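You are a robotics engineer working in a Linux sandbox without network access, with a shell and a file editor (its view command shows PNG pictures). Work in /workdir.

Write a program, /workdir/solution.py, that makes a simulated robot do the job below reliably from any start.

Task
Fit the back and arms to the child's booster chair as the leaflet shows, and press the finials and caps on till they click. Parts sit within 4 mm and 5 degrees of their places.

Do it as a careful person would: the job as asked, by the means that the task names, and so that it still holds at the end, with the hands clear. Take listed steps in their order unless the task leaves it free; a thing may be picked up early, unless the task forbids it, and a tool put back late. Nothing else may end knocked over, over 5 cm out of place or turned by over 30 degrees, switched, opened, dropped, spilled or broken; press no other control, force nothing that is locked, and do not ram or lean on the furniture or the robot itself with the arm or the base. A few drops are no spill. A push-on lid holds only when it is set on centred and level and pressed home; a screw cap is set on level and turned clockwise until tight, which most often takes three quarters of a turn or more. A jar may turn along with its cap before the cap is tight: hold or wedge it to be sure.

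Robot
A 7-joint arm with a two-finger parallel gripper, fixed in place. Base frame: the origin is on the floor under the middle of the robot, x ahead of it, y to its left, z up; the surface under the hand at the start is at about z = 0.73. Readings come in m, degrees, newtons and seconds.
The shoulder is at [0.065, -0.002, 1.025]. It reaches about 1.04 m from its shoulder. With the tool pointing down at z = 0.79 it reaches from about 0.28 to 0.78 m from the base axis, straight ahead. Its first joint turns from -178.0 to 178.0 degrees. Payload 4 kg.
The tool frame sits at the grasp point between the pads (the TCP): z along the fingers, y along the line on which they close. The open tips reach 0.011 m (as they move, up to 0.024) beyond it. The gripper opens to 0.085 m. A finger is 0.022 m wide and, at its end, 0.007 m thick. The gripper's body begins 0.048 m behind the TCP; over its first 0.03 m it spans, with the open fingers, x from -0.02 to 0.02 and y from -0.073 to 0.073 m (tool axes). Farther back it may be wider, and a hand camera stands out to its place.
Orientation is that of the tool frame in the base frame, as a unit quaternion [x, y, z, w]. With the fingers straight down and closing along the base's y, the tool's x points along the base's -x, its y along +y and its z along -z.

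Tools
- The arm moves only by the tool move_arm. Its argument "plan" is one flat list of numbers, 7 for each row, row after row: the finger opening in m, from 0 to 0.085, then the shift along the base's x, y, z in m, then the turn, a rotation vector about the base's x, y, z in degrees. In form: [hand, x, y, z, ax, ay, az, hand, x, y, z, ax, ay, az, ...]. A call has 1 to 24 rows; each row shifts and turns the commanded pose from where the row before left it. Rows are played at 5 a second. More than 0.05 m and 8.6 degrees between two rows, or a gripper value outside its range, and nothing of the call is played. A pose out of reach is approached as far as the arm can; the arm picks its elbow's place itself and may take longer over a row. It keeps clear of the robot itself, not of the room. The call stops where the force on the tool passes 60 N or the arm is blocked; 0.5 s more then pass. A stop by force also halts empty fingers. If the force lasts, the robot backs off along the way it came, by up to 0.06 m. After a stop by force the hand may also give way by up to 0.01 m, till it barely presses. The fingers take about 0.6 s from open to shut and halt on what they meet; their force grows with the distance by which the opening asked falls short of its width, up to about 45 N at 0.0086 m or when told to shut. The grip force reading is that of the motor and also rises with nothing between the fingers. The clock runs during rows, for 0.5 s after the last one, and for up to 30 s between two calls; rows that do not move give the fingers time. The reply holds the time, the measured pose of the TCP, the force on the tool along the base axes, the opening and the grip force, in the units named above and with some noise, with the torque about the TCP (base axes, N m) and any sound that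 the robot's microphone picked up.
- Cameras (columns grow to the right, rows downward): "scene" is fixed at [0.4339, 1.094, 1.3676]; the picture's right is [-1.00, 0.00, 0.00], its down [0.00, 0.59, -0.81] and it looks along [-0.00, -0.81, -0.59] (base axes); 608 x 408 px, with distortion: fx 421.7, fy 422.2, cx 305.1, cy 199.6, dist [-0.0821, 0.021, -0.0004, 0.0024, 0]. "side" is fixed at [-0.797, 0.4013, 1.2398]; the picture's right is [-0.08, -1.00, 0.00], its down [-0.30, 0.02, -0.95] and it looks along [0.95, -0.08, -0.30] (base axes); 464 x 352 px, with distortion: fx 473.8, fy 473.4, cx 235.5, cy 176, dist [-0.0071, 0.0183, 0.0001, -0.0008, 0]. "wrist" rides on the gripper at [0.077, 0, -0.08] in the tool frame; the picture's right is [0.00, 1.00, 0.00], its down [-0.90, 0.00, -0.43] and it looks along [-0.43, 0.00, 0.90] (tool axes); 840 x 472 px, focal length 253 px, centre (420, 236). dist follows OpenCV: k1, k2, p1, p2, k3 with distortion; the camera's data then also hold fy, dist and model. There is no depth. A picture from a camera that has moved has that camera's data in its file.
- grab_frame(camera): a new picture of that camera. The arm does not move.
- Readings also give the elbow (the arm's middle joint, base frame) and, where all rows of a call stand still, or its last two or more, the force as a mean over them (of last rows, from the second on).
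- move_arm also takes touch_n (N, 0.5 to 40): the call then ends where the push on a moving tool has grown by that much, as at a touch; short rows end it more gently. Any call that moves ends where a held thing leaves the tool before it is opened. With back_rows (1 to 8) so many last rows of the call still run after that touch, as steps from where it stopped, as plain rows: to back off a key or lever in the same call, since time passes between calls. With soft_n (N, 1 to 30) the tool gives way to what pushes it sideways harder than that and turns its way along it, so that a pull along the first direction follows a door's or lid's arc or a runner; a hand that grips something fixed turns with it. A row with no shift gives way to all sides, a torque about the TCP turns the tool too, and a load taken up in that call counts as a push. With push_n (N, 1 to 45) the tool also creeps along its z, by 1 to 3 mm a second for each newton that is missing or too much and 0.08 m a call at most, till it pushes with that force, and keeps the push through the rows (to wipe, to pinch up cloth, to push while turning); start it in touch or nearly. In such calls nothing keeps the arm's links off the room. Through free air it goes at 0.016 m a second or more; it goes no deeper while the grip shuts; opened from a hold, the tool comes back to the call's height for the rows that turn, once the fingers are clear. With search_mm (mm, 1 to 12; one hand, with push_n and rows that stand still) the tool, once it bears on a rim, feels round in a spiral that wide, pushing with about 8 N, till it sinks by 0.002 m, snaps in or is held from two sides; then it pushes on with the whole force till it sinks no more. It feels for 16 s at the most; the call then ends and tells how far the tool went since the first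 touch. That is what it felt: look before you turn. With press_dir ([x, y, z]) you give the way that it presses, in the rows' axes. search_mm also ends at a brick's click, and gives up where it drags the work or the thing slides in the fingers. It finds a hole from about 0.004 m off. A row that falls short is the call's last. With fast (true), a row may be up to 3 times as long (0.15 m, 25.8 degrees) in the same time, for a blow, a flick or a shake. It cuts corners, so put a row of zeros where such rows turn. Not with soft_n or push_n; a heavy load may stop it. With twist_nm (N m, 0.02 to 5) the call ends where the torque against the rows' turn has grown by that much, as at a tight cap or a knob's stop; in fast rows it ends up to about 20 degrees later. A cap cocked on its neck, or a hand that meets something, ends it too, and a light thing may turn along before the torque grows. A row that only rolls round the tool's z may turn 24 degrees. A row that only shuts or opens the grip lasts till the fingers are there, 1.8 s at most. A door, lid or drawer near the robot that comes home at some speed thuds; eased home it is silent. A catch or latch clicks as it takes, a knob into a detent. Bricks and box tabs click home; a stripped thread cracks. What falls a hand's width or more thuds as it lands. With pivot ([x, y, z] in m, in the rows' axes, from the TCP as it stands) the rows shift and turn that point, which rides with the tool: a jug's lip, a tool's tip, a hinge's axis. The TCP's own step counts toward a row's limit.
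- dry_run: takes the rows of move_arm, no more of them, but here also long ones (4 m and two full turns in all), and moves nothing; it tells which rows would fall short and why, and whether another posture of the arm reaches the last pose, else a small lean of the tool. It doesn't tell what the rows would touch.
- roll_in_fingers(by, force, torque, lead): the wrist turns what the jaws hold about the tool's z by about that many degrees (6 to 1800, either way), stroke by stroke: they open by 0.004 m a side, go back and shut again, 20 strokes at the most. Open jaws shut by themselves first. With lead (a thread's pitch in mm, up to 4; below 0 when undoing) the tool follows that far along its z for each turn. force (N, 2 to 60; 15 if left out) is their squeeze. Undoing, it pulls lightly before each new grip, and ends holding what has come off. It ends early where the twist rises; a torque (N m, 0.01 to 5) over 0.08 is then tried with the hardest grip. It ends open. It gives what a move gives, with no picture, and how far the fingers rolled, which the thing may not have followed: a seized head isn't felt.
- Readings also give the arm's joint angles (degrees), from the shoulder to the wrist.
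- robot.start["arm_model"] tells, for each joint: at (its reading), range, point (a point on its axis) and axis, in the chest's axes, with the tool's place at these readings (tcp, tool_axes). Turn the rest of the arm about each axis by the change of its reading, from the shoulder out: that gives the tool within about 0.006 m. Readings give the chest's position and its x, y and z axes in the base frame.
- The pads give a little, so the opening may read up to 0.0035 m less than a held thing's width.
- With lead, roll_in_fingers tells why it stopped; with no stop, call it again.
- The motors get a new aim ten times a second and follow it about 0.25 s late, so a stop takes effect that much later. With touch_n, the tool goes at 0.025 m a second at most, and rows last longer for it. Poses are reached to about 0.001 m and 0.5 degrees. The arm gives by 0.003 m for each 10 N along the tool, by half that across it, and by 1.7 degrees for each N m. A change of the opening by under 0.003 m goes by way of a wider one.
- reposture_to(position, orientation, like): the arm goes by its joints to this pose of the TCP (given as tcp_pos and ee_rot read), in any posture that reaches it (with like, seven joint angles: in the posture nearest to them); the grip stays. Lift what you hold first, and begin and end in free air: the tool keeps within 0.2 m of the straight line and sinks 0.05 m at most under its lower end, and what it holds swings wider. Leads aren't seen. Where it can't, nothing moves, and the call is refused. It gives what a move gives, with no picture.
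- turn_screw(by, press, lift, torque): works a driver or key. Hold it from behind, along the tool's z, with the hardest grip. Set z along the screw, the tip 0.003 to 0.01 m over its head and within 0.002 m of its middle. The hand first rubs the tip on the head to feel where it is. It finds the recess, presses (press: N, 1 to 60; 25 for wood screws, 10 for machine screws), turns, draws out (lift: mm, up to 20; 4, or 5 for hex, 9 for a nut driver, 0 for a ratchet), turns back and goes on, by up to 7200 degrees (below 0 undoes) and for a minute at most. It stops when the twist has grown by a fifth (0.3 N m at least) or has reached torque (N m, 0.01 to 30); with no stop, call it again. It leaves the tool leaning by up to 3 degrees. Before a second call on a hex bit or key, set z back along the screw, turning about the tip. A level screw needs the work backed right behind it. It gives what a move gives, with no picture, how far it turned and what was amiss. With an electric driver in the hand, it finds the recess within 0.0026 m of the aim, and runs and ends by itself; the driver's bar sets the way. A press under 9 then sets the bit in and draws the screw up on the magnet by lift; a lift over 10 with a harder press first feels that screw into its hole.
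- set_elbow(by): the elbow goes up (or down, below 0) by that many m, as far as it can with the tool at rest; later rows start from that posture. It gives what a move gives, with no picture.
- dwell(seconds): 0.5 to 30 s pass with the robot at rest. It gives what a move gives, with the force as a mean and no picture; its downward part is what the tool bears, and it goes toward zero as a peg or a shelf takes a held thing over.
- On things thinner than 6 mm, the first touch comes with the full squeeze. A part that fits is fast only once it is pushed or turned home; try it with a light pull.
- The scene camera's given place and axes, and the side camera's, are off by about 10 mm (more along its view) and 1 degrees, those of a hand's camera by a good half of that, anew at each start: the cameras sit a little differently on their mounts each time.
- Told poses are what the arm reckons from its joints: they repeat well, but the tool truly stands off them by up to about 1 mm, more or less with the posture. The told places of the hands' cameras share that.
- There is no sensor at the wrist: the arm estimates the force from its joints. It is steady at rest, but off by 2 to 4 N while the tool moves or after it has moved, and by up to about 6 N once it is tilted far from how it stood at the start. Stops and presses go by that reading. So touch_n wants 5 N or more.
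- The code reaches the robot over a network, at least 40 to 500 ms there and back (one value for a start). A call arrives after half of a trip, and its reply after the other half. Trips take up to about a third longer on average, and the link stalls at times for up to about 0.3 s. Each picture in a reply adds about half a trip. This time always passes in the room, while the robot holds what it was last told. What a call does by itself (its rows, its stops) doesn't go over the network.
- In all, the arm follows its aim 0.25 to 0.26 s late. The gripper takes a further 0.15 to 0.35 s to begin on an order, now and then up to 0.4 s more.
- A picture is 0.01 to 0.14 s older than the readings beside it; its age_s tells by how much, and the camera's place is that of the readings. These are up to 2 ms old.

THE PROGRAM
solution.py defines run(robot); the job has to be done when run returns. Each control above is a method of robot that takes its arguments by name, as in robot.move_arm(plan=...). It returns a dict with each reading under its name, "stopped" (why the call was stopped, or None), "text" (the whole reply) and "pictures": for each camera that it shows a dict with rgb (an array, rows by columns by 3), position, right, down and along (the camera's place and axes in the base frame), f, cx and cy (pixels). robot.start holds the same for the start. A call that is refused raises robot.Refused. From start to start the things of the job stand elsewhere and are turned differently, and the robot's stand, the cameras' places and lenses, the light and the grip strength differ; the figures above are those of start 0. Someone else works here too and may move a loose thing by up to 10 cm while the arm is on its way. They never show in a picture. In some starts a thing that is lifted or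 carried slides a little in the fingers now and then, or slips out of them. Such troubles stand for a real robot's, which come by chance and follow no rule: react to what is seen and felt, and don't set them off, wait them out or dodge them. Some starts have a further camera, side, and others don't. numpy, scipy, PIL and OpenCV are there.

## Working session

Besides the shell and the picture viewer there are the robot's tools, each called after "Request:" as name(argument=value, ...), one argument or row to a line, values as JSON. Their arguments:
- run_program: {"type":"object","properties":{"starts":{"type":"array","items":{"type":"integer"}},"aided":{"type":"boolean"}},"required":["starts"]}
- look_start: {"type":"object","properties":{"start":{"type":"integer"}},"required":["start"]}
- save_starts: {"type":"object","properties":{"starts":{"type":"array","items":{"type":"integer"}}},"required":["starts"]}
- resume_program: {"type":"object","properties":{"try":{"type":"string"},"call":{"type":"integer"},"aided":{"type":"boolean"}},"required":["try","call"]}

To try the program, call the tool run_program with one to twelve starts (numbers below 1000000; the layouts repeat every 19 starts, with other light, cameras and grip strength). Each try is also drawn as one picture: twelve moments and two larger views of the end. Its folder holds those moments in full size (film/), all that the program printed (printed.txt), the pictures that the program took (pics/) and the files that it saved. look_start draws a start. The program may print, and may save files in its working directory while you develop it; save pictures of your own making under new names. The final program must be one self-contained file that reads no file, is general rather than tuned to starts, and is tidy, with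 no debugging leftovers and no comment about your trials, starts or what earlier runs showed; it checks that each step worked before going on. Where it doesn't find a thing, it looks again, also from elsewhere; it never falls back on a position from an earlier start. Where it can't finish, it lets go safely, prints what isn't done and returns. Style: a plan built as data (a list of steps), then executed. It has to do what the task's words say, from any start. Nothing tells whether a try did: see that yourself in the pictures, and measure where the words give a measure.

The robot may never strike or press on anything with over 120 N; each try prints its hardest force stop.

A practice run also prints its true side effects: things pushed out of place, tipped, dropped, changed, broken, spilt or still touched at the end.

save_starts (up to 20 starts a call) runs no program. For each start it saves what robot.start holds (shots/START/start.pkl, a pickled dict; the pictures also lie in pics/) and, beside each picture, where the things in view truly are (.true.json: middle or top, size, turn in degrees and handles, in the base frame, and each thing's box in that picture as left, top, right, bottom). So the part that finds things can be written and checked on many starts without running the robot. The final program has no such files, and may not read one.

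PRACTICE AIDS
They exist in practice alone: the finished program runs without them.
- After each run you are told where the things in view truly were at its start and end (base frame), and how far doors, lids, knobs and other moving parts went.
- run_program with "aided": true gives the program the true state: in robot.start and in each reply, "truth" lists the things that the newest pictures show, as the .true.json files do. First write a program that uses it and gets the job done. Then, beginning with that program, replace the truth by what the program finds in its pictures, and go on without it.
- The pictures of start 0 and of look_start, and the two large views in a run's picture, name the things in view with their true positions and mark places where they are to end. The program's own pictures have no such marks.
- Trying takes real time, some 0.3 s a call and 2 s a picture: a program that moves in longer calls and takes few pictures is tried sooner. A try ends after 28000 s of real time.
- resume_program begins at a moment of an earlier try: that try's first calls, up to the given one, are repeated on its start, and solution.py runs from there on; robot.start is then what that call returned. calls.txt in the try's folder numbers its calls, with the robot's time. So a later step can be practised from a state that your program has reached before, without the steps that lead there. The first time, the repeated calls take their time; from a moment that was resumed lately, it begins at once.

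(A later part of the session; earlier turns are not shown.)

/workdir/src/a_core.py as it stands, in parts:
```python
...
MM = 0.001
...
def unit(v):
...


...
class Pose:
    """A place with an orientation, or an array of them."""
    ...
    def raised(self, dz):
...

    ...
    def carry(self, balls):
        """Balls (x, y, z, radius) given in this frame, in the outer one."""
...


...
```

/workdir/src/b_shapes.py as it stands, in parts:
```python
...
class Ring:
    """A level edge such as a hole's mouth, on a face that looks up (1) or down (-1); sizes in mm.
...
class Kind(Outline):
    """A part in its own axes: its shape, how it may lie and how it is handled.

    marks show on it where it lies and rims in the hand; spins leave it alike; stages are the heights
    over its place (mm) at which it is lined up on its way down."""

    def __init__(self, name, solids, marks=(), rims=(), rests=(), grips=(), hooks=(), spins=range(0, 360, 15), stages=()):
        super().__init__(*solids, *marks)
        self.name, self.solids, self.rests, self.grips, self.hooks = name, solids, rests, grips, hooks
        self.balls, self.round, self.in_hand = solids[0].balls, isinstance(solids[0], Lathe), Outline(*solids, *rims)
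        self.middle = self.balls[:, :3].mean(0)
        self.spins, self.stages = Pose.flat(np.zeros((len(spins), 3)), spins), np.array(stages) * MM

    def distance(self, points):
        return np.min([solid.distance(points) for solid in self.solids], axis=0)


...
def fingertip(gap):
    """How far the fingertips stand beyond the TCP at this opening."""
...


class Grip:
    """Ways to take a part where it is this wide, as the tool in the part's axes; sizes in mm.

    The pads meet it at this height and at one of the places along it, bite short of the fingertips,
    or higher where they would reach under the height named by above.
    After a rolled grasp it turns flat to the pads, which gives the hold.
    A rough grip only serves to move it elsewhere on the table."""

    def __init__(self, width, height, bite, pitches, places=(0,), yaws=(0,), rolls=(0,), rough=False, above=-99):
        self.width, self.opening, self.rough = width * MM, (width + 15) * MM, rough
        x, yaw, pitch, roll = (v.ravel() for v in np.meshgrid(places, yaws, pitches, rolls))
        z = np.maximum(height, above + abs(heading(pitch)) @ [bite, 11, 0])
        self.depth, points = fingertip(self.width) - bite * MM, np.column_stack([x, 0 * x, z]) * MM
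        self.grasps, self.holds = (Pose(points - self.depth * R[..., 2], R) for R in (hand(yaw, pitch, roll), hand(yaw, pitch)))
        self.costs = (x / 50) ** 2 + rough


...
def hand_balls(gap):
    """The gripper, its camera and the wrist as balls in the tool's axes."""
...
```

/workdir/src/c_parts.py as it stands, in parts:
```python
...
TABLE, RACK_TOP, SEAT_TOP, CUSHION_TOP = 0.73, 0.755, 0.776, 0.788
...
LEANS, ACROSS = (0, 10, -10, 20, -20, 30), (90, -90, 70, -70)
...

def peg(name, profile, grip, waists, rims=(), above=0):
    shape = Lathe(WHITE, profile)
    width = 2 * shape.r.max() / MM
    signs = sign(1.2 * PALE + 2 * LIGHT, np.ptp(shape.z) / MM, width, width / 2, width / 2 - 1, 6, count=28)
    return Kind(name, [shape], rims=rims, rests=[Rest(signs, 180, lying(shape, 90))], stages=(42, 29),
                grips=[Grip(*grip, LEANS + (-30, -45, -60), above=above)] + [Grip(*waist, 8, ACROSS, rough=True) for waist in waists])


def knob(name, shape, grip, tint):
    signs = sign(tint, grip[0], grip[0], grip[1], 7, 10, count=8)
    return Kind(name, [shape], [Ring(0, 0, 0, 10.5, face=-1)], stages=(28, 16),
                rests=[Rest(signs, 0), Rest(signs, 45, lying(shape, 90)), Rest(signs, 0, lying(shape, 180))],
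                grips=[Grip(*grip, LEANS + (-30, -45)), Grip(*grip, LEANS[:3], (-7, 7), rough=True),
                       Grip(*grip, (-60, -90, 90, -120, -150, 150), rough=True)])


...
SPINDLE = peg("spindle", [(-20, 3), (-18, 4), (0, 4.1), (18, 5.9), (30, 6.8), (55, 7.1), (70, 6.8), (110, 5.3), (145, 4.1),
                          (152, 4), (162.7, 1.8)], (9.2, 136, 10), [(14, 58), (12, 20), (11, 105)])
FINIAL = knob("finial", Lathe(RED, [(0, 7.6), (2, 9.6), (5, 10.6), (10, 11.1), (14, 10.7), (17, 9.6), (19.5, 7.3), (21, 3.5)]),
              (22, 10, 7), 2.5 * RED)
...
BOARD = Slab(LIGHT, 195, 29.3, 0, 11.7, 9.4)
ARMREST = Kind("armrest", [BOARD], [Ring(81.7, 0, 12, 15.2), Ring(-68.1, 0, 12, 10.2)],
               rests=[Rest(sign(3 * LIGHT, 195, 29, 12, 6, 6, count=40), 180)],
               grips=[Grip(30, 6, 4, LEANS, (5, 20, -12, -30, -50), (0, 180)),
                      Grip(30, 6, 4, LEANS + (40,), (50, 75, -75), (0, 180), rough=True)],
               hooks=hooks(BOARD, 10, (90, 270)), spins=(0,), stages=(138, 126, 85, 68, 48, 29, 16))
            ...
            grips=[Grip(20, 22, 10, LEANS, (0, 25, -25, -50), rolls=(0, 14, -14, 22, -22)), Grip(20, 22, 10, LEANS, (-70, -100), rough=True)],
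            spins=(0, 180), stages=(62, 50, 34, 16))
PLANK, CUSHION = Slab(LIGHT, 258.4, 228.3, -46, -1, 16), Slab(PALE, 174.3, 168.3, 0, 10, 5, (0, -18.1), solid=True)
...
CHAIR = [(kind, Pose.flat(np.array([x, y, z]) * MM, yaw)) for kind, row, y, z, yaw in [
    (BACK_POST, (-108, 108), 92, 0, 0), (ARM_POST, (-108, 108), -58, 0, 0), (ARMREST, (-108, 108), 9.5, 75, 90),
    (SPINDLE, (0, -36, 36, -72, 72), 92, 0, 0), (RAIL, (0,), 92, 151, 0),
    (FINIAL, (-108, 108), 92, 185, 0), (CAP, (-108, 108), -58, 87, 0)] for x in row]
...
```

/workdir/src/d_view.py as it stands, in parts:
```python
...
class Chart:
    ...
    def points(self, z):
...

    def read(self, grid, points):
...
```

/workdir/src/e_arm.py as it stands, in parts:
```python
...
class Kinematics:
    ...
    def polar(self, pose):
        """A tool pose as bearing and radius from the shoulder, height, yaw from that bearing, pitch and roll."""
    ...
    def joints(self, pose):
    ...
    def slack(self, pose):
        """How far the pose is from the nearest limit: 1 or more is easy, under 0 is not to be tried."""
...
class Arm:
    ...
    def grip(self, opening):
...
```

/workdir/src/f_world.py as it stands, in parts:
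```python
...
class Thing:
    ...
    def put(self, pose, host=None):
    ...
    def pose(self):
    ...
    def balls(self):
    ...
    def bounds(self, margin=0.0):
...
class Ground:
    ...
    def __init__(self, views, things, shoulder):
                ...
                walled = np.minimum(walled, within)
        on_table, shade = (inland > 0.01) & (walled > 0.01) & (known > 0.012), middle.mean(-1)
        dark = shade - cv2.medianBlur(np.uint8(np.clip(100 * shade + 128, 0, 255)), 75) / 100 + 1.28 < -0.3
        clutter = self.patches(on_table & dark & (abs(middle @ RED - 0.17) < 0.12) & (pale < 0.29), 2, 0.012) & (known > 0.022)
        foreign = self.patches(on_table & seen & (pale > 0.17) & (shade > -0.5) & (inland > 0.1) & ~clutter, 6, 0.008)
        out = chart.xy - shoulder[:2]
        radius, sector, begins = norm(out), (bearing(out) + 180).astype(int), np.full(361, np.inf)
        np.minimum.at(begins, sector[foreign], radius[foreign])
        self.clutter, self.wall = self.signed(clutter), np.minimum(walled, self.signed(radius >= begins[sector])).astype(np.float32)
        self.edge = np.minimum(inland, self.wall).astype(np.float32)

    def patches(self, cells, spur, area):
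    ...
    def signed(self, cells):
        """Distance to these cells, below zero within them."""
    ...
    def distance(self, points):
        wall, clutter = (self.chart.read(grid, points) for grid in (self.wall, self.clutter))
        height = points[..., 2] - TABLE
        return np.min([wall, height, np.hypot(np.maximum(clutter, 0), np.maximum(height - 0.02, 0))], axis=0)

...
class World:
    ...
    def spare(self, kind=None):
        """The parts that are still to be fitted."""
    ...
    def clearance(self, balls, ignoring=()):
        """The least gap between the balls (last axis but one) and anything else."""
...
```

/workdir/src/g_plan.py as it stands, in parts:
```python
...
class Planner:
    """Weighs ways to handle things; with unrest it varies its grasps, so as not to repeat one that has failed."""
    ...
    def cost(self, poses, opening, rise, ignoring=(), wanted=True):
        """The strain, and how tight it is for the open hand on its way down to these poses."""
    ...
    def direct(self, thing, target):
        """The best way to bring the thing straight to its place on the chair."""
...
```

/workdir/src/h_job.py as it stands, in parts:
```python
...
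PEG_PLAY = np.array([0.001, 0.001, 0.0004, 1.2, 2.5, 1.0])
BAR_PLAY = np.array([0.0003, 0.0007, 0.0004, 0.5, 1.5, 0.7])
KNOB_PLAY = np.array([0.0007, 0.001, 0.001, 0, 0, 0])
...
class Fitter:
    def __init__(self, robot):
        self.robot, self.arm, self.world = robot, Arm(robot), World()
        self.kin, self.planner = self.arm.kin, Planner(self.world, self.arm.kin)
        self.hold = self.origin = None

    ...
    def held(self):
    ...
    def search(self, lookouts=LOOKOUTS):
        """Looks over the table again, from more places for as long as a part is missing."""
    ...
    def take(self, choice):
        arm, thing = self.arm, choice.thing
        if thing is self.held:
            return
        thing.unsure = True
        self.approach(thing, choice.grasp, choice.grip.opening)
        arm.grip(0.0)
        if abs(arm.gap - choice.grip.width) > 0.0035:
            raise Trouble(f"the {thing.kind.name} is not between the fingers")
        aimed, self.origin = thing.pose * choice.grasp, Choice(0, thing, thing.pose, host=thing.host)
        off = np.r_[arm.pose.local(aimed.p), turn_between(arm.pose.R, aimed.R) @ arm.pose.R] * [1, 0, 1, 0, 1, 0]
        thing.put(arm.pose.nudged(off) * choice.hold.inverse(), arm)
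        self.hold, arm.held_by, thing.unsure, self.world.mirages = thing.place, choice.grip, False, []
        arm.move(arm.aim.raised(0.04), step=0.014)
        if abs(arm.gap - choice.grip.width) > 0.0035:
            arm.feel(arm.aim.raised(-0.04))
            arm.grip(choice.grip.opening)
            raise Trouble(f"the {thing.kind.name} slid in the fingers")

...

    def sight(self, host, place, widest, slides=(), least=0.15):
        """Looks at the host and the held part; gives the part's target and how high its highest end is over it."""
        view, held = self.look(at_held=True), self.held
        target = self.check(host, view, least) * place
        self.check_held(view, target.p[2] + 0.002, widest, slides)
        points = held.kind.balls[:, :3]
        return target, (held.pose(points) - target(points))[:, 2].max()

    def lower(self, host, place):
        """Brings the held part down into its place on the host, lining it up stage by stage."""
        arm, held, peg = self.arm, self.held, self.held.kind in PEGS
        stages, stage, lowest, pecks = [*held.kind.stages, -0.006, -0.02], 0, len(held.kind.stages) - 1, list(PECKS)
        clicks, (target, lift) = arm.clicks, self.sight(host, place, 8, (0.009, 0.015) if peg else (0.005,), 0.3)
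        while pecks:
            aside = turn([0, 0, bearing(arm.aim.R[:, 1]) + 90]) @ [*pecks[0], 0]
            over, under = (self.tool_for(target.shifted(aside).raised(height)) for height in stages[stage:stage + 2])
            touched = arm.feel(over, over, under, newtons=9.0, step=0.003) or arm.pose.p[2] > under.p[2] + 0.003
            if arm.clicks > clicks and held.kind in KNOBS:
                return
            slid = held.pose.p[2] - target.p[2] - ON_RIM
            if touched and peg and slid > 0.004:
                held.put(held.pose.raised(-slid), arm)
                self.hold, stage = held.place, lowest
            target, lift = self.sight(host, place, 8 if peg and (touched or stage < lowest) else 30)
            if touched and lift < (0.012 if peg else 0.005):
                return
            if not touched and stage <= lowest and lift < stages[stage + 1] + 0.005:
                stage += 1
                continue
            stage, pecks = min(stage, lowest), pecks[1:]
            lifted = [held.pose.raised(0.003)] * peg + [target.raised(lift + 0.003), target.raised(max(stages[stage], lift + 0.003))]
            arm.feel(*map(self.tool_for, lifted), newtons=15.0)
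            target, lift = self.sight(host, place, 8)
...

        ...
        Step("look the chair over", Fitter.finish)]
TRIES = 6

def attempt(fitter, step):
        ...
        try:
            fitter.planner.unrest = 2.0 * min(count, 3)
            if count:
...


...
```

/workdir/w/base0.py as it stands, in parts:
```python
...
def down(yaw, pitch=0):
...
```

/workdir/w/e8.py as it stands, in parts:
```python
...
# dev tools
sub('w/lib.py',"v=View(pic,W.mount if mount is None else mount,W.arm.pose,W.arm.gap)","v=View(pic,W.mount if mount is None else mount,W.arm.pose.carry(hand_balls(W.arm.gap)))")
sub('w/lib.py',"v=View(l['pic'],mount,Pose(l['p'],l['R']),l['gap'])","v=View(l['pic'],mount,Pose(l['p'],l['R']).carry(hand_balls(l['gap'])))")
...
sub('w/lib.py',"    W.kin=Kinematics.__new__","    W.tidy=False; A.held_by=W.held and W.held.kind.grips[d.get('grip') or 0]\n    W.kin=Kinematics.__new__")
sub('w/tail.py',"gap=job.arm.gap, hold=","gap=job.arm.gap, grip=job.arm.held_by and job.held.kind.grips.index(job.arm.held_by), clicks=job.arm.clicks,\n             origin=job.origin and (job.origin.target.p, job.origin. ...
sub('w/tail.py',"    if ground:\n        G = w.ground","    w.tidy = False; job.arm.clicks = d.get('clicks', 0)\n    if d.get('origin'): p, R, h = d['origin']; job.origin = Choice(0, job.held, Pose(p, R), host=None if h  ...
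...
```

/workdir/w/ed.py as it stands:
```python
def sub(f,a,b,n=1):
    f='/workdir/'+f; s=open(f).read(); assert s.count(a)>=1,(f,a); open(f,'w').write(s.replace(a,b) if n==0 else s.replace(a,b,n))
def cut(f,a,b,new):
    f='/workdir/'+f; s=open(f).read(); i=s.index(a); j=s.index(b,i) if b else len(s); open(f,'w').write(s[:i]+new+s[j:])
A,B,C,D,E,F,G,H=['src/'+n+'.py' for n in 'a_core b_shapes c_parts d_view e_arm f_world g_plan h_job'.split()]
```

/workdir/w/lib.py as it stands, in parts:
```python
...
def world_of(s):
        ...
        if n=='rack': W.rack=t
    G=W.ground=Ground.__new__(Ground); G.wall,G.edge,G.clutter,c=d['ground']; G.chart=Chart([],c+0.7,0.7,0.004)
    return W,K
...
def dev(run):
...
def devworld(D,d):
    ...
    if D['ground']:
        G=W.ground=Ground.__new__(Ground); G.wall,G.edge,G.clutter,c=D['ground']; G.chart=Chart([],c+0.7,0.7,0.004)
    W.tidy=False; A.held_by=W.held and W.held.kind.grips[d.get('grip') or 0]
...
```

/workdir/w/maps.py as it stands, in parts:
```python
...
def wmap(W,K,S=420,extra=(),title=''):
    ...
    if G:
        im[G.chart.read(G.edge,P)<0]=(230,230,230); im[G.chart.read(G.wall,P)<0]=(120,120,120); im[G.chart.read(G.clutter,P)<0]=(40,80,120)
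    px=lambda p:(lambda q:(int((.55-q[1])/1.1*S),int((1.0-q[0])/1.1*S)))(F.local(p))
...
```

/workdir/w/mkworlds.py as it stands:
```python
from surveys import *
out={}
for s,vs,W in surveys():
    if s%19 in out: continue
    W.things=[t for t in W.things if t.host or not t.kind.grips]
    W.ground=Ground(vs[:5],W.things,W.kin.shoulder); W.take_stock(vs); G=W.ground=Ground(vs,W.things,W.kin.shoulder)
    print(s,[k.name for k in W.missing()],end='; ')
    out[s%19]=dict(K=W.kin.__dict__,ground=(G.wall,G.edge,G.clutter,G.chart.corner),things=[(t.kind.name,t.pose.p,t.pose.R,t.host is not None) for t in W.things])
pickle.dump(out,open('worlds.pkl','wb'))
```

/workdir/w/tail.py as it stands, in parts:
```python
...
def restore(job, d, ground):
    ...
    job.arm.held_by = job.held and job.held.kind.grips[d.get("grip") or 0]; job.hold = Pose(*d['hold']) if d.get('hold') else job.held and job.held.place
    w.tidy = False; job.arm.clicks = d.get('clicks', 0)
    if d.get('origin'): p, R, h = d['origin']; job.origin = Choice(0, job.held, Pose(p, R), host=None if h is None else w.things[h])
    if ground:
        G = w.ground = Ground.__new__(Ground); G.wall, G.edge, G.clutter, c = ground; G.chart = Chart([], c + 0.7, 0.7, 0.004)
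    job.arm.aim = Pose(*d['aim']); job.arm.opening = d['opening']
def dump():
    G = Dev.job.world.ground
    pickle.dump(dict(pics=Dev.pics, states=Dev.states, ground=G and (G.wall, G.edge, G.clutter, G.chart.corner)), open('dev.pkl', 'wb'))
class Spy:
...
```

```bash
cd /workdir/w; cat > t.py <<'E'
from lib import *
D=dev('030_start128'); d=D['states'][102]; W=devworld(D,d); K=W.kin; P=Planner(W,K); t=[t for t in W.spare(FINIAL)][0]; tgt=W.seat.pose*CHAIR[13][1]
c=P.direct(t,tgt); tool=t.pose*c.grasp; over=max(t.bounds()[1][2],SEAT_TOP+.012)+.012+fingertip(c.grip.opening)-tool.p[2]
print(c.cost,K.polar(tool).round(3),over,K.slack(tool),K.slack(tool.raised(.05)),K.slack(tool.raised(over)),K.joints(tool.raised(over)).round())
print(K.polar(Pose(*d['aim'])).round(3),K.slack(Pose(*d['aim'])))
body=hand_balls(c.grip.opening); print([W.clearance(tool.raised(z).carry(body)).round(4) for z in (0,.02,.04,.065,over)])
E
python3 t.py; cd ..; a=$(grep -n "!! " runs/030_start132/dev.txt | head -1 | cut -d: -f1); sed -n "$((a-48)),$((a+45))p" runs/030_start132/dev.txt | grep -v "PIC\|fit chair" | cut -c1-170
```

```text
12.535886311261756 [ 21.873   0.362   0.753 -48.843  60.     -0.   ] 0.06943372055837127 0.15362962526612922 0.010082708539798091 -0.06247093528570247 [ 69.  52.   0. 139.  90.  59. 168.]
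[ 18.957   0.323   0.8   -88.34    0.065   0.094] 0.9645484055544898
[np.float64(0.0034), np.float64(0.0134), np.float64(0.0286), np.float64(0.04), np.float64(0.04)]
[193 344.7] == verify (state 61) spindle
[194 344.7] == fit (state 62) spindle 
[194 344.7] == take (state 63) cost 0.8 spindle 0 None
[195 349.5]   move 10  [0.5543 0.9532] [35 -9  0  0] F [1.5, -1.2, -0.3] T [0.3, 0.18, -0.07] gap 24.0
[197 350.6]   move 1  [0.554  0.9474] [35 -9  0  0] F [0.3, -0.2, 0.3] T [0.02, 0.13, -0.02] gap 24.0
[198 353.0]   move 9 {'touch_n': 9.0} [0.5539 0.9046] [35 -9  0  1] F [0.0, -0.4, -0.7] T [0.2, -0.06, -0.08] gap 24.0
[199 354.2]   move 1  [0.5538 0.9048] [35 -9  0  1] F [0.3, -0.7, -0.2] T [0.22, -0.03, -0.02] gap 9.2
[200 356.1]   move 3  [0.5539 0.9443] [35 -9  0  1] F [-0.4, 0.1, -0.1] T [-0.02, 0.0, -0.11] gap 9.2
[200 356.1] == set_down (state 64) cost 0.8 spindle 0 seat
[201 361.2]   move 17  [0.6628 0.9685] [59 47 -1  0] F [0.3, -0.6, -1.6] T [0.13, 0.18, -0.03] gap 9.2
[201 361.2] == lower (state 65) seat 
[202 361.2]     held spindle sup 0.81 ends 0.55 n 85 pads [ 0.1  0.4 15.5] origin [-2.6  0.1 15.5] [ 0.1 -1.1  0. ] lean 1.5 z 0.8031
[202 361.2]        true-held [  1.2   0.4 -15.6] tilt 0
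[203 364.6]   move 11 {'touch_n': 9.0} [0.6624 0.9694] [60 47  1  0] F [1.3, -1.1, -1.9] T [0.28, 0.1, -0.08] gap 9.2
[204 364.6]     held spindle sup 0.77 ends 0.20 n 87 pads [-0.  -0.1 -0. ] origin [-0.2  0.1 -0. ] [-0.1 -0.1 -0. ] lean 0.1 z 0.8040
[204 364.6]        true-held [  1.    0.3 -15.7] tilt 1
[205 368.6]   move 14 {'touch_n': 9.0} [0.6636 0.9454] [59 47  2  0] F [1.3, -1.3, -0.3] T [0.22, 0.11, -0.11] gap 9.2 stopped in row 14: TOUCH; the commanded pose now li
[206 368.6]     held spindle sup 0.78 ends 0.56 n 73 pads [-1.2  0.5 -0.2] origin [ 0.4 -1.  -0.2] [0.5 0.6 0. ] lean 1.4 z 0.7802
[206 368.6]        true-held [  1.3  -0.7 -15.5] tilt 2
[206 368.6] == press (state 66) seat  0
[207 370.3]   move 4 {'touch_n': 10.0} [0.6638 0.9454] [59 47  1  0] F [0.6, -1.9, 6.6] T [0.15, 0.2, -0.05] gap 9.2
[207 370.3] == let_go (state 67)  seat
[208 372.1]   move 1  [0.6638 0.9454] [59 47  1  0] F [0.3, -1.3, -0.8] T [0.24, 0.12, -0.09] gap 26.9
[209 373.9]   move 2  [0.6635 0.9685] [60 47  1  0] F [-0.1, -0.3, -0.4] T [0.12, 0.03, -0.15] gap 26.9
[209 373.9] == verify (state 68) spindle
[211 378.9]   move 18  [0.5156 0.8602] [ 64 -64  20   0] F [1.5, -1.2, -1.4] T [0.24, 0.37, 0.04] gap 0.0
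[213 383.0]   move 16  [0.5638 0.8811] [64 56  0  0] F [0.0, -0.7, -0.5] T [0.09, -0.04, -0.1] gap 0.0
[215 385.1]   set_ 0 {'by': 0.15} [0.5638 0.8811] [64 56  0  0] F [1.1, -0.1, -1.1] T [0.14, 0.18, -0.07] gap 0.0 out of reach, approached as far as the arm can: row 1
[216 390.5]   move 21  [0.7193 0.8597] [ 71 -72  20   0] F [-0.8, -0.6, -1.5] T [0.23, -0.1, -0.01] gap 0.0
[218 393.9]   move 11  [0.6671 0.9558] [ 53 -23   0   0] F [0.8, 0.0, 0.6] T [0.17, 0.22, -0.19] gap 0.0
[219 393.9] !!  verify the spindle does not sit in its place
[219 393.9] !!  fit the spindle does not sit in its place
[219 393.9] == recover (state 69)
[220 395.5]   move 1  [0.6672 0.9555] [ 53 -24   0   0] F [1.0, 0.2, 0.6] T [0.18, 0.09, -0.13] gap 18.0
[221 397.3]   move 2  [0.667 0.986] [ 53 -24   0   0] F [1.0, 0.1, -0.2] T [0.06, 0.24, -0.12] gap 18.0
[221 397.3] == search (state 70)
[222 400.3]   move 7  [0.4106 1.0794] [38  0 15  0] F [1.2, 0.9, 1.0] T [-0.09, 0.21, -0.01] gap 0.0
[224 402.7]   move 4  [0.5487 1.0817] [41  0 30  0] F [1.6, -0.4, 0.6] T [0.13, 0.35, 0.13] gap 0.0
[226 405.1]   move 8  [0.5502 1.0789] [78  0 30  0] F [0.6, -0.6, 1.4] T [0.14, 0.26, 0.06] gap 0.0
[228 406.9]   move 4  [0.4098 1.0806] [80  0 15  0] F [-0.3, 0.0, -0.8] T [0.03, 0.16, 0.08] gap 0.0
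[230 410.1]   move 12  [0.6002 1.0491] [ 58 -70   0   0] F [0.2, -1.1, -0.9] T [0.33, 0.16, -0.07] gap 0.0
[231 410.1]     find_rack True
[231 410.1]     find_fallen spindle [0.398 0.494 0.796] lean 91 None TRUE e5 t92
[231 410.1]         spindle 0.79/669 l91 e5 t92 | 0.77/671 l91 e3 t92 | 0.64/660 l89 e12 t92 | 0.61/668 l88 e9 t92 |
[231 410.1] == look_closely (state 71) spindle
[232 420.6]   move 7  [0.5431 0.8559] [  63 -127    0    0] F [0.1, -0.3, -0.2] T [0.07, 0.11, -0.13] gap 0.0
[234 426.8]   move 24  [0.5166 0.8556] [54 69  0  0] F [0.5, -0.5, 0.3] T [0.17, 0.26, -0.03] gap 0.0
[235 428.6]   move 6  [0.5496 0.8553] [56 89  0  0] F [-0.5, -0.2, -0.7] T [0.04, -0.16, -0.02] gap 0.0
[237 430.4]   set_ 0 {'by': 0.15} [0.5493 0.8556] [56 89  0  0] F [0.7, -0.3, 0.1] T [0.03, 0.03, -0.05] gap 0.0 out of reach, approached as far as the arm can: row 1
[238 432.6]   move 8  [0.5634 0.8746] [57 29  0  0] F [-0.7, -0.4, 0.1] T [0.0, -0.01, -0.05] gap 0.0
[240 436.0]   move 10  [0.7476 0.8472] [53 63 20  0] F [0.3, 0.5, 0.7] T [-0.06, 0.11, -0.05] gap 0.0
[242 440.7]   move 17  [0.5763 0.9308] [ 52 -26   0   0] F [0.8, 0.8, -1.7] T [-0.06, 0.08, -0.16] gap 0.0
[244 444.3]   move 11  [0.5494 0.8548] [ 55 -89   0   0] F [-0.5, -1.2, 0.2] T [0.32, -0.01, -0.06] gap 0.0
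[245 444.3]     find_fallen spindle [0.398 0.49  0.795] lean 92 None TRUE e1 t92
[245 444.3]         spindle 0.77/879 l92 e1 t92 | 0.77/879 l92 e1 t92 | 0.66/188 l95 e57 t0 | 0.62/168 l95 e59 t0 |
[245 444.3] == fit (state 72) spindle 
[245 444.3] == rearrange (state 73) spindle 
[245 444.3] == take (state 74) cost 11.5 spindle 1 None
[246 456.0]   move 21  [0.6066 0.8389] [56 31  2  0] F [-0.5, 0.2, 0.1] T [-0.02, -0.07, -0.03] gap 28.7
[248 457.0]   move 1  [0.6052 0.8339] [56 31  2  0] F [-0.7, 0.5, -0.2] T [0.04, -0.11, -0.01] gap 28.7
[249 458.6]   move 5 {'touch_n': 9.0} [0.605  0.8123] [56 31  2  0] F [0.4, 1.1, 0.4] T [-0.09, 0.13, -0.02] gap 28.7
[250 459.8]   move 1  [0.605  0.8126] [56 31  2  0] F [0.6, 1.7, 0.1] T [-0.16, 0.08, 0.02] gap 13.6
[251 461.9]   move 3  [0.6054 0.8518] [56 31  2  0] F [1.3, 0.3, -0.2] T [0.03, 0.16, -0.2] gap 13.6
[251 461.9] == set_down (state 75) cost 11.5 spindle 1 None
```

```bash
cd /workdir; a=$(grep -n "!! " runs/030_start116/dev.txt | head -1 | cut -d: -f1); sed -n "$((a-8)),$((a+50))p" runs/030_start116/dev.txt | grep -v "fit chair" | cut -c1-170 | awk 'NR<10 || !/PIC|   move/'
```

```text
[302 464.5] == fit (state 101) cap 
[302 464.5] == take (state 102) cost 1.5 cap 0 None
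[303 468.5]   move 12  [0.3935 0.8228] [75 -1  0  0] F [-0.3, 0.5, -0.6] T [-0.04, 0.01, -0.09] gap 36.5
[304 468.5] PIC 106 wrist
[305 469.4]   move 1  [0.3941 0.8185] [76  0  0  0] F [0.2, 0.9, 0.4] T [-0.03, 0.13, -0.17] gap 36.5
[306 472.5]   move 13 {'touch_n': 9.0} [0.3943 0.7566] [76  0  0  0] F [0.8, 1.2, 0.8] T [-0.12, -0.01, -0.07] gap 36.5
[307 473.7]   move 1  [0.3942 0.7567] [76  0  0  0] F [0.5, 1.1, 0.4] T [-0.11, 0.0, -0.07] gap 0.0
[307 473.7] !!  take the cap is not between the fingers
[307 473.7] !!  fit the cap is not between the fingers
[307 473.7] == recover (state 103)
[309 476.4] == search (state 104)
[319 488.9]     find_rack True
[319 488.9]     find_fallen cap [0.217 0.31  0.738] lean 0 None TRUE e393 t0
[319 488.9]         cap 1.00/66 l0 e393 t0 | 0.85/74 l90 e391 t0 | 0.82/82 l90 e392 t0 | 0.79/81 l90 e392 t0 |
[319 488.9] == look_closely (state 105) cap
[325 505.3]   set_ 0 {'by': 0.15} [0.2984 0.7981] [64 89  0  0] F [-0.1, 0.5, -0.1] T [-0.01, -0.08, -0.19] gap 0.0 out of reach, approached as far as the arm can: row 1
[333 513.3]     find_fallen cap [0.217 0.311 0.739] lean 0 None TRUE e392 t0
[333 513.3]         cap 0.92/223 l0 e392 t0 | 0.60/357 l180 e392 t0 | 0.48/106 l0 e301 t0 | 0.33/77 l0 e285 t0 |
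[333 513.3] == fit (state 106) cap 
[333 513.3] == take (state 107) cost 0.5 cap 0 None
[339 524.3] == set_down (state 108) cost 0.5 cap 0 seat
[340 526.8] == lower (state 109) seat 
[341 526.8]     held cap sup 0.65 ends 0.85 n 13 pads [ 0.2 -0.1  0.3] origin [ 0.2 -0.1  0.3] [-0. -0. -0.] lean 0.2 z 0.8903
[341 526.8]        true-held [59.4 33.5 41. ] tilt 0
```

```bash
cd /workdir; cat > w/t.py <<'E'
import glob,re,numpy as np
G={}
for d in sorted(glob.glob('/workdir/runs/0[23]*/dev.txt')):
    L=open(d).read().splitlines(); g0=None
    for i,l in enumerate(L):
        if '== take' in l:
            gs=[]
            for x in L[i+1:]:
                if '==' in x or '!!' in x: break
                m=re.search(r'gap ([\d.]+)',x)
                if m: gs.append(float(m.group(1)))
            g0=gs[-2:] 
        if '== lower' in l and g0:
            blk=L[i+1:i+6]; h=[x for x in blk if ' held ' in x]; t=[x for x in blk if 'true-held' in x]
            m=re.search(r'gap ([\d.]+)',L[i-1])
            if not h or not m: continue
            kind=re.search(r'held (.*?) sup',h[0]).group(1); z=float(re.search(r'pads \[([^\]]*)\]',h[0]).group(1).split()[2]); tz=float(re.search(r'\[([^\]]*)\] tilt',t[0]).group(1).split()[2]) if t else np.nan
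            dg=float(m.group(1))-g0[0]; G.setdefault(kind,[]).append(dg)
            if abs(z)>4.5 or (4.5<abs(tz)<30) or abs(dg)>.25: print(d.split('/')[-2],kind,'seen',z,'true',round(z+tz,1),'gap',g0,m.group(1))
for k,v in G.items(): print(k,len(v),np.percentile(v,[2,10,50,90,98]).round(2))
E
python3 w/t.py
```

```text
021_start9 spindle seen 0.1 true 1.8 gap [9.2, 8.8] 8.8
025_start12 back post seen 7.8 true -0.1 gap [14.8, 14.8] 14.8
025_start12 back post seen 5.9 true -0.7 gap [14.8, 14.8] 14.8
025_start2 armrest seen 5.0 true 2.3 gap [30.0, 30.0] 30.0
025_start2 spindle seen -0.0 true 2.1 gap [9.2, 8.8] 8.8
025_start60 spindle seen 15.8 true 0.1 gap [9.4, 9.4] 9.4
026_start12 spindle seen 7.7 true -0.5 gap [9.2, 9.2] 9.2
026_start12 cap seen -0.1 true 44.7 gap [20.4, 20.4] 20.0
026_start42 spindle seen 15.7 true 0.2 gap [9.2, 9.2] 9.2
026_start9 spindle seen 5.6 true 2.6 gap [9.2, 9.2] 8.8
026_start9 spindle seen -0.3 true 3.4 gap [9.2, 9.2] 8.8
027_start102 arm post seen 0.2 true nan gap [10.0, 10.0] 9.6
027_start111 spindle seen 14.0 true nan gap [9.2, 9.2] 9.2
027_start113 arm post seen 0.1 true nan gap [10.0, 9.6] 9.6
027_start113 spindle seen 0.1 true nan gap [9.2, 9.2] 8.9
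027_start113 finial seen 0.2 true nan gap [22.9, 22.9] 22.6
028_start1 spindle seen 8.0 true 0.1 gap [9.3, 9.3] 9.3
028_start2 arm post seen 8.8 true 8.8 gap [10.0, 9.5] 9.5
028_start2 spindle seen 10.2 true 0.2 gap [9.2, 9.2] 9.2
029_start10 back post seen 0.1 true 31.8 gap [14.7, 9.6] 12.0
029_start13 back post seen -0.1 true 33.3 gap [14.8, 9.5] 10.3
029_start13 arm post seen 0.1 true 8.5 gap [9.9, 9.5] 9.5
029_start13 spindle seen 7.7 true 0.2 gap [8.4, 8.4] 8.4
029_start13 spindle seen 8.7 true 1.7 gap [9.1, 8.7] 8.7
029_start14 spindle seen 6.3 true 0.2 gap [9.2, 9.2] 9.2
029_start7 spindle seen 6.3 true 0.4 gap [9.2, 9.2] 9.2
030_start114 arm post seen 0.4 true 2.9 gap [10.0, 9.6] 9.6
030_start114 crest rail seen -0.2 true -1.4 gap [20.4, 20.0] 20.0
030_start114 cap seen 0.0 true 43.9 gap [20.8, 20.8] 20.4
030_start116 armrest seen 4.8 true 0.7 gap [30.1, 30.1] 30.1
030_start118 spindle seen 13.9 true 0.3 gap [9.4, 9.4] 9.4
030_start123 back post seen 8.2 true 16.9 gap [14.8, 14.8] 14.8
030_start123 finial seen -1.6 true -1.2 gap [23.2, 23.2] 22.8
030_start128 spindle seen -0.1 true 10.3 gap [9.2, 8.3] 8.3
030_start128 spindle seen 16.5 true 0.6 gap [9.2, 9.2] 9.2
030_start128 spindle seen -0.1 true 3.3 gap [9.2, 9.2] 8.9
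030_start131 back post seen 4.5 true -0.1 gap [14.8, 14.8] 14.8
030_start132 spindle seen 15.5 true -0.1 gap [9.2, 9.2] 9.2
030_start132 spindle seen 5.8 true 0.8 gap [9.2, 9.2] 9.2
back post 109 [0. 0. 0. 0. 0.]
arm post 98 [-0.4  0.   0.   0.   0. ]
armrest 86 [0. 0. 0. 0. 0.]
spindle 185 [-0.4  0.   0.   0.   0. ]
crest rail 29 [-0.18  0.    0.    0.    0.  ]
finial 57 [-0.26  0.    0.    0.    0.  ]
cap 54 [-0.38  0.    0.    0.    0.  ]
```

```bash
cd /workdir/w; cp -r ../src src_old6; cat > e1.py <<'E'
from ed import *
# grips: extra risk; kinds: slides
sub(B,'''    A rough grip only serves to move it elsewhere on the table."""

    def __init__(self, width, height, bite, pitches, places=(0,), yaws=(0,), rolls=(0,), rough=False, above=-99):''',
'''    A rough grip only serves to move it elsewhere on the table; risk adds to a grip's cost."""

    def __init__(self, width, height, bite, pitches, places=(0,), yaws=(0,), rolls=(0,), rough=False, above=-99, risk=0):''')
sub(B,"self.costs = (x / 50) ** 2 + rough","self.costs = (x / 50) ** 2 + rough + risk")
sub(B,'''    over its place (mm) at which it is lined up on its way down."""

    def __init__(self, name, solids, marks=(), rims=(), rests=(), grips=(), hooks=(), spins=range(0, 360, 15), stages=()):''',
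'''    over its place at which it is lined up on its way down, slides how far it is seen to slide in the fingers (mm)."""

    def __init__(self, name, solids, marks=(), rims=(), rests=(), grips=(), hooks=(), spins=range(0, 360, 15),
                 stages=(), slides=()):''')
sub(B,"self.middle = self.balls[:, :3].mean(0)","self.middle, self.slides = self.balls[:, :3].mean(0), np.array(slides) * MM")
sub(C,"def peg(name, profile, grip, waists, rims=(), above=0):","def peg(name, profile, grip, waists, rims=(), above=0, slides=(9, 15)):")
sub(C,"stages=(42, 29),","stages=(42, 29), slides=slides,")
sub(C,"stages=(28, 16),","stages=(28, 16), slides=(5,),")
sub(C,"[(14, 58), (12, 20), (11, 105)])","[(14, 58), (12, 20), (11, 105)], slides=())\nSPINDLE_TAPER = 0.08")
sub(C,"Ring(-68.1, 0, 12, 10.2)],\n","Ring(-68.1, 0, 12, 10.2)],\n               rims=[Ring(81.7, 0, 12, 18.5), Ring(-68.1, 0, 12, 14.3)],\n")
sub(C,"grips=[Grip(30, 6, 4, LEANS, (5, 20, -12, -30, -50), (0, 180)),\n                      Grip(30, 6, 4, LEANS + (40,), (50, 75, -75), (0, 180), rough=True)],",
 "grips=[Grip(30, 6, 4, LEANS, (5, 20, -12, -30, -50)), Grip(30, 6, 4, LEANS, (5, 20, -12), (180,), risk=1),\n                      Grip(30, 6, 4, LEANS, (-30, -50), (180,), risk=20),\n                      Grip(30, 6, 4, LEANS + (40,), (50, 75, -75, -40), (0, 180), rough=True)],")
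sub(C,"stages=(62, 50, 34, 16))","stages=(62, 50, 34, 16), slides=(6, 12))")
sub(H,"BAR_PLAY = np.array([0.0003,","BAR_PLAY = np.array([0.0006,")
sub(H,"self.hold = self.origin = None","self.hold = self.origin = self.width = None")
sub(H,'''        self.hold, arm.held_by, thing.unsure, self.world.mirages = thing.place, choice.grip, False, []
''','''        self.hold, self.width, arm.held_by = thing.place, arm.gap, choice.grip
        thing.unsure, self.world.mirages = False, []
''')
sub(H,'''    def sight(self, host''','''    def note_slide(self, length):
        self.held.put(self.held.pose.raised(-length), self.arm)
        self.hold, self.width = self.held.place, self.arm.gap

    def sight(self, host''')
sub(H,'''        clicks, (target, lift) = arm.clicks, self.sight(host, place, 8, (0.009, 0.015) if peg else (0.005,), 0.3)
''','''        if held.kind is SPINDLE and not arm.held_by.rough:
            self.note_slide((self.width - arm.gap) / SPINDLE_TAPER)
        clicks, (target, lift) = arm.clicks, self.sight(host, place, 8, held.kind.slides, 0.3)
''')
sub(H,'''                held.put(held.pose.raised(-slid), arm)
                self.hold, stage = held.place, lowest
''','''                self.note_slide(slid)
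                stage = lowest
''')
sub(H,"fitter.planner.unrest = 2.0 * min(count, 3)","fitter.planner.unrest = 2.0 * count")
sub(H,"TRIES = 6","TRIES = 8")
# the leaflet leans back
sub(F,'''        self.clutter, self.wall = self.signed(clutter), np.minimum(walled, self.signed(radius >= begins[sector])).astype(np.float32)
        self.edge = np.minimum(inland, self.wall).astype(np.float32)
''','''        self.clutter, self.wall, self.beyond = self.signed(clutter), np.float32(walled), self.signed(radius >= begins[sector])
        self.edge, self.shoulder = np.float32(np.min([inland, walled, self.beyond], axis=0)), shoulder
''')
sub(F,'''        wall, clutter = (self.chart.read(grid, points) for grid in (self.wall, self.clutter))
        height = points[..., 2] - TABLE
        return np.min([wall, height,''','''        """How far these places are from all that; what stands beyond the work, as the leaflet does, leans back."""
        wall, clutter = (self.chart.read(grid, points) for grid in (self.wall, self.clutter))
        height, outward = points[..., 2] - TABLE, unit(points[..., :2] - self.shoulder[:2])
        beyond = self.chart.read(self.beyond, points[..., :2] - 0.45 * (height[..., None] - 0.02) * outward)
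        return np.min([wall, beyond, height,''')
sub('w/tail.py',"G.wall, G.edge, G.clutter, c = ground; G.chart","G.wall, G.edge, G.clutter, c = ground[:4]; G.beyond = ground[-1] if len(ground) > 4 else G.wall; G.shoulder = job.kin.shoulder; G.chart")
sub('w/tail.py',"G.clutter, G.chart.corner))","G.clutter, G.chart.corner, G.beyond))")
sub('w/tail.py',"w.tidy = False;","job.width = d['gap']; w.tidy = False;")
sub('w/lib.py',"G.wall,G.edge,G.clutter,c=d['ground']; ","G.wall,G.edge,G.clutter,c,G.beyond=d['ground']; G.shoulder=K.shoulder; ")
sub('w/lib.py',"G.wall,G.edge,G.clutter,c=D['ground']; ","G.wall,G.edge,G.clutter,c=D['ground'][:4]; G.shoulder=d['kin']['shoulder']; G.beyond,G.wall=(D['ground'][4],G.wall) if len(D['ground'])>4 else (G.wall,G.wall+.15); ")
sub('w/mkworlds.py',"G.chart.corner)","G.chart.corner,G.beyond)")
sub('w/maps.py',"im[G.chart.read(G.wall,P)<0]=(120,120,120);","im[G.chart.read(G.wall,P)<0]=(120,120,120); im[G.chart.read(G.beyond,P)<0]=(160,160,160);")
E
python3 e1.py; export OMP_NUM_THREADS=1 OPENBLAS_NUM_THREADS=1; time python3 mkworlds.py; (python3 plan_t.py 0 1 2 3 4 5 6 7 8 9 > a.txt & python3 plan_t.py 10 11 12 13 14 15 16 17 18 > b.txt; wait); cat a.txt b.txt
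```

```text
Still running in the background as job /tmp/bash_jobs.1000/10a3d4c1c15c (pid 10671).
```

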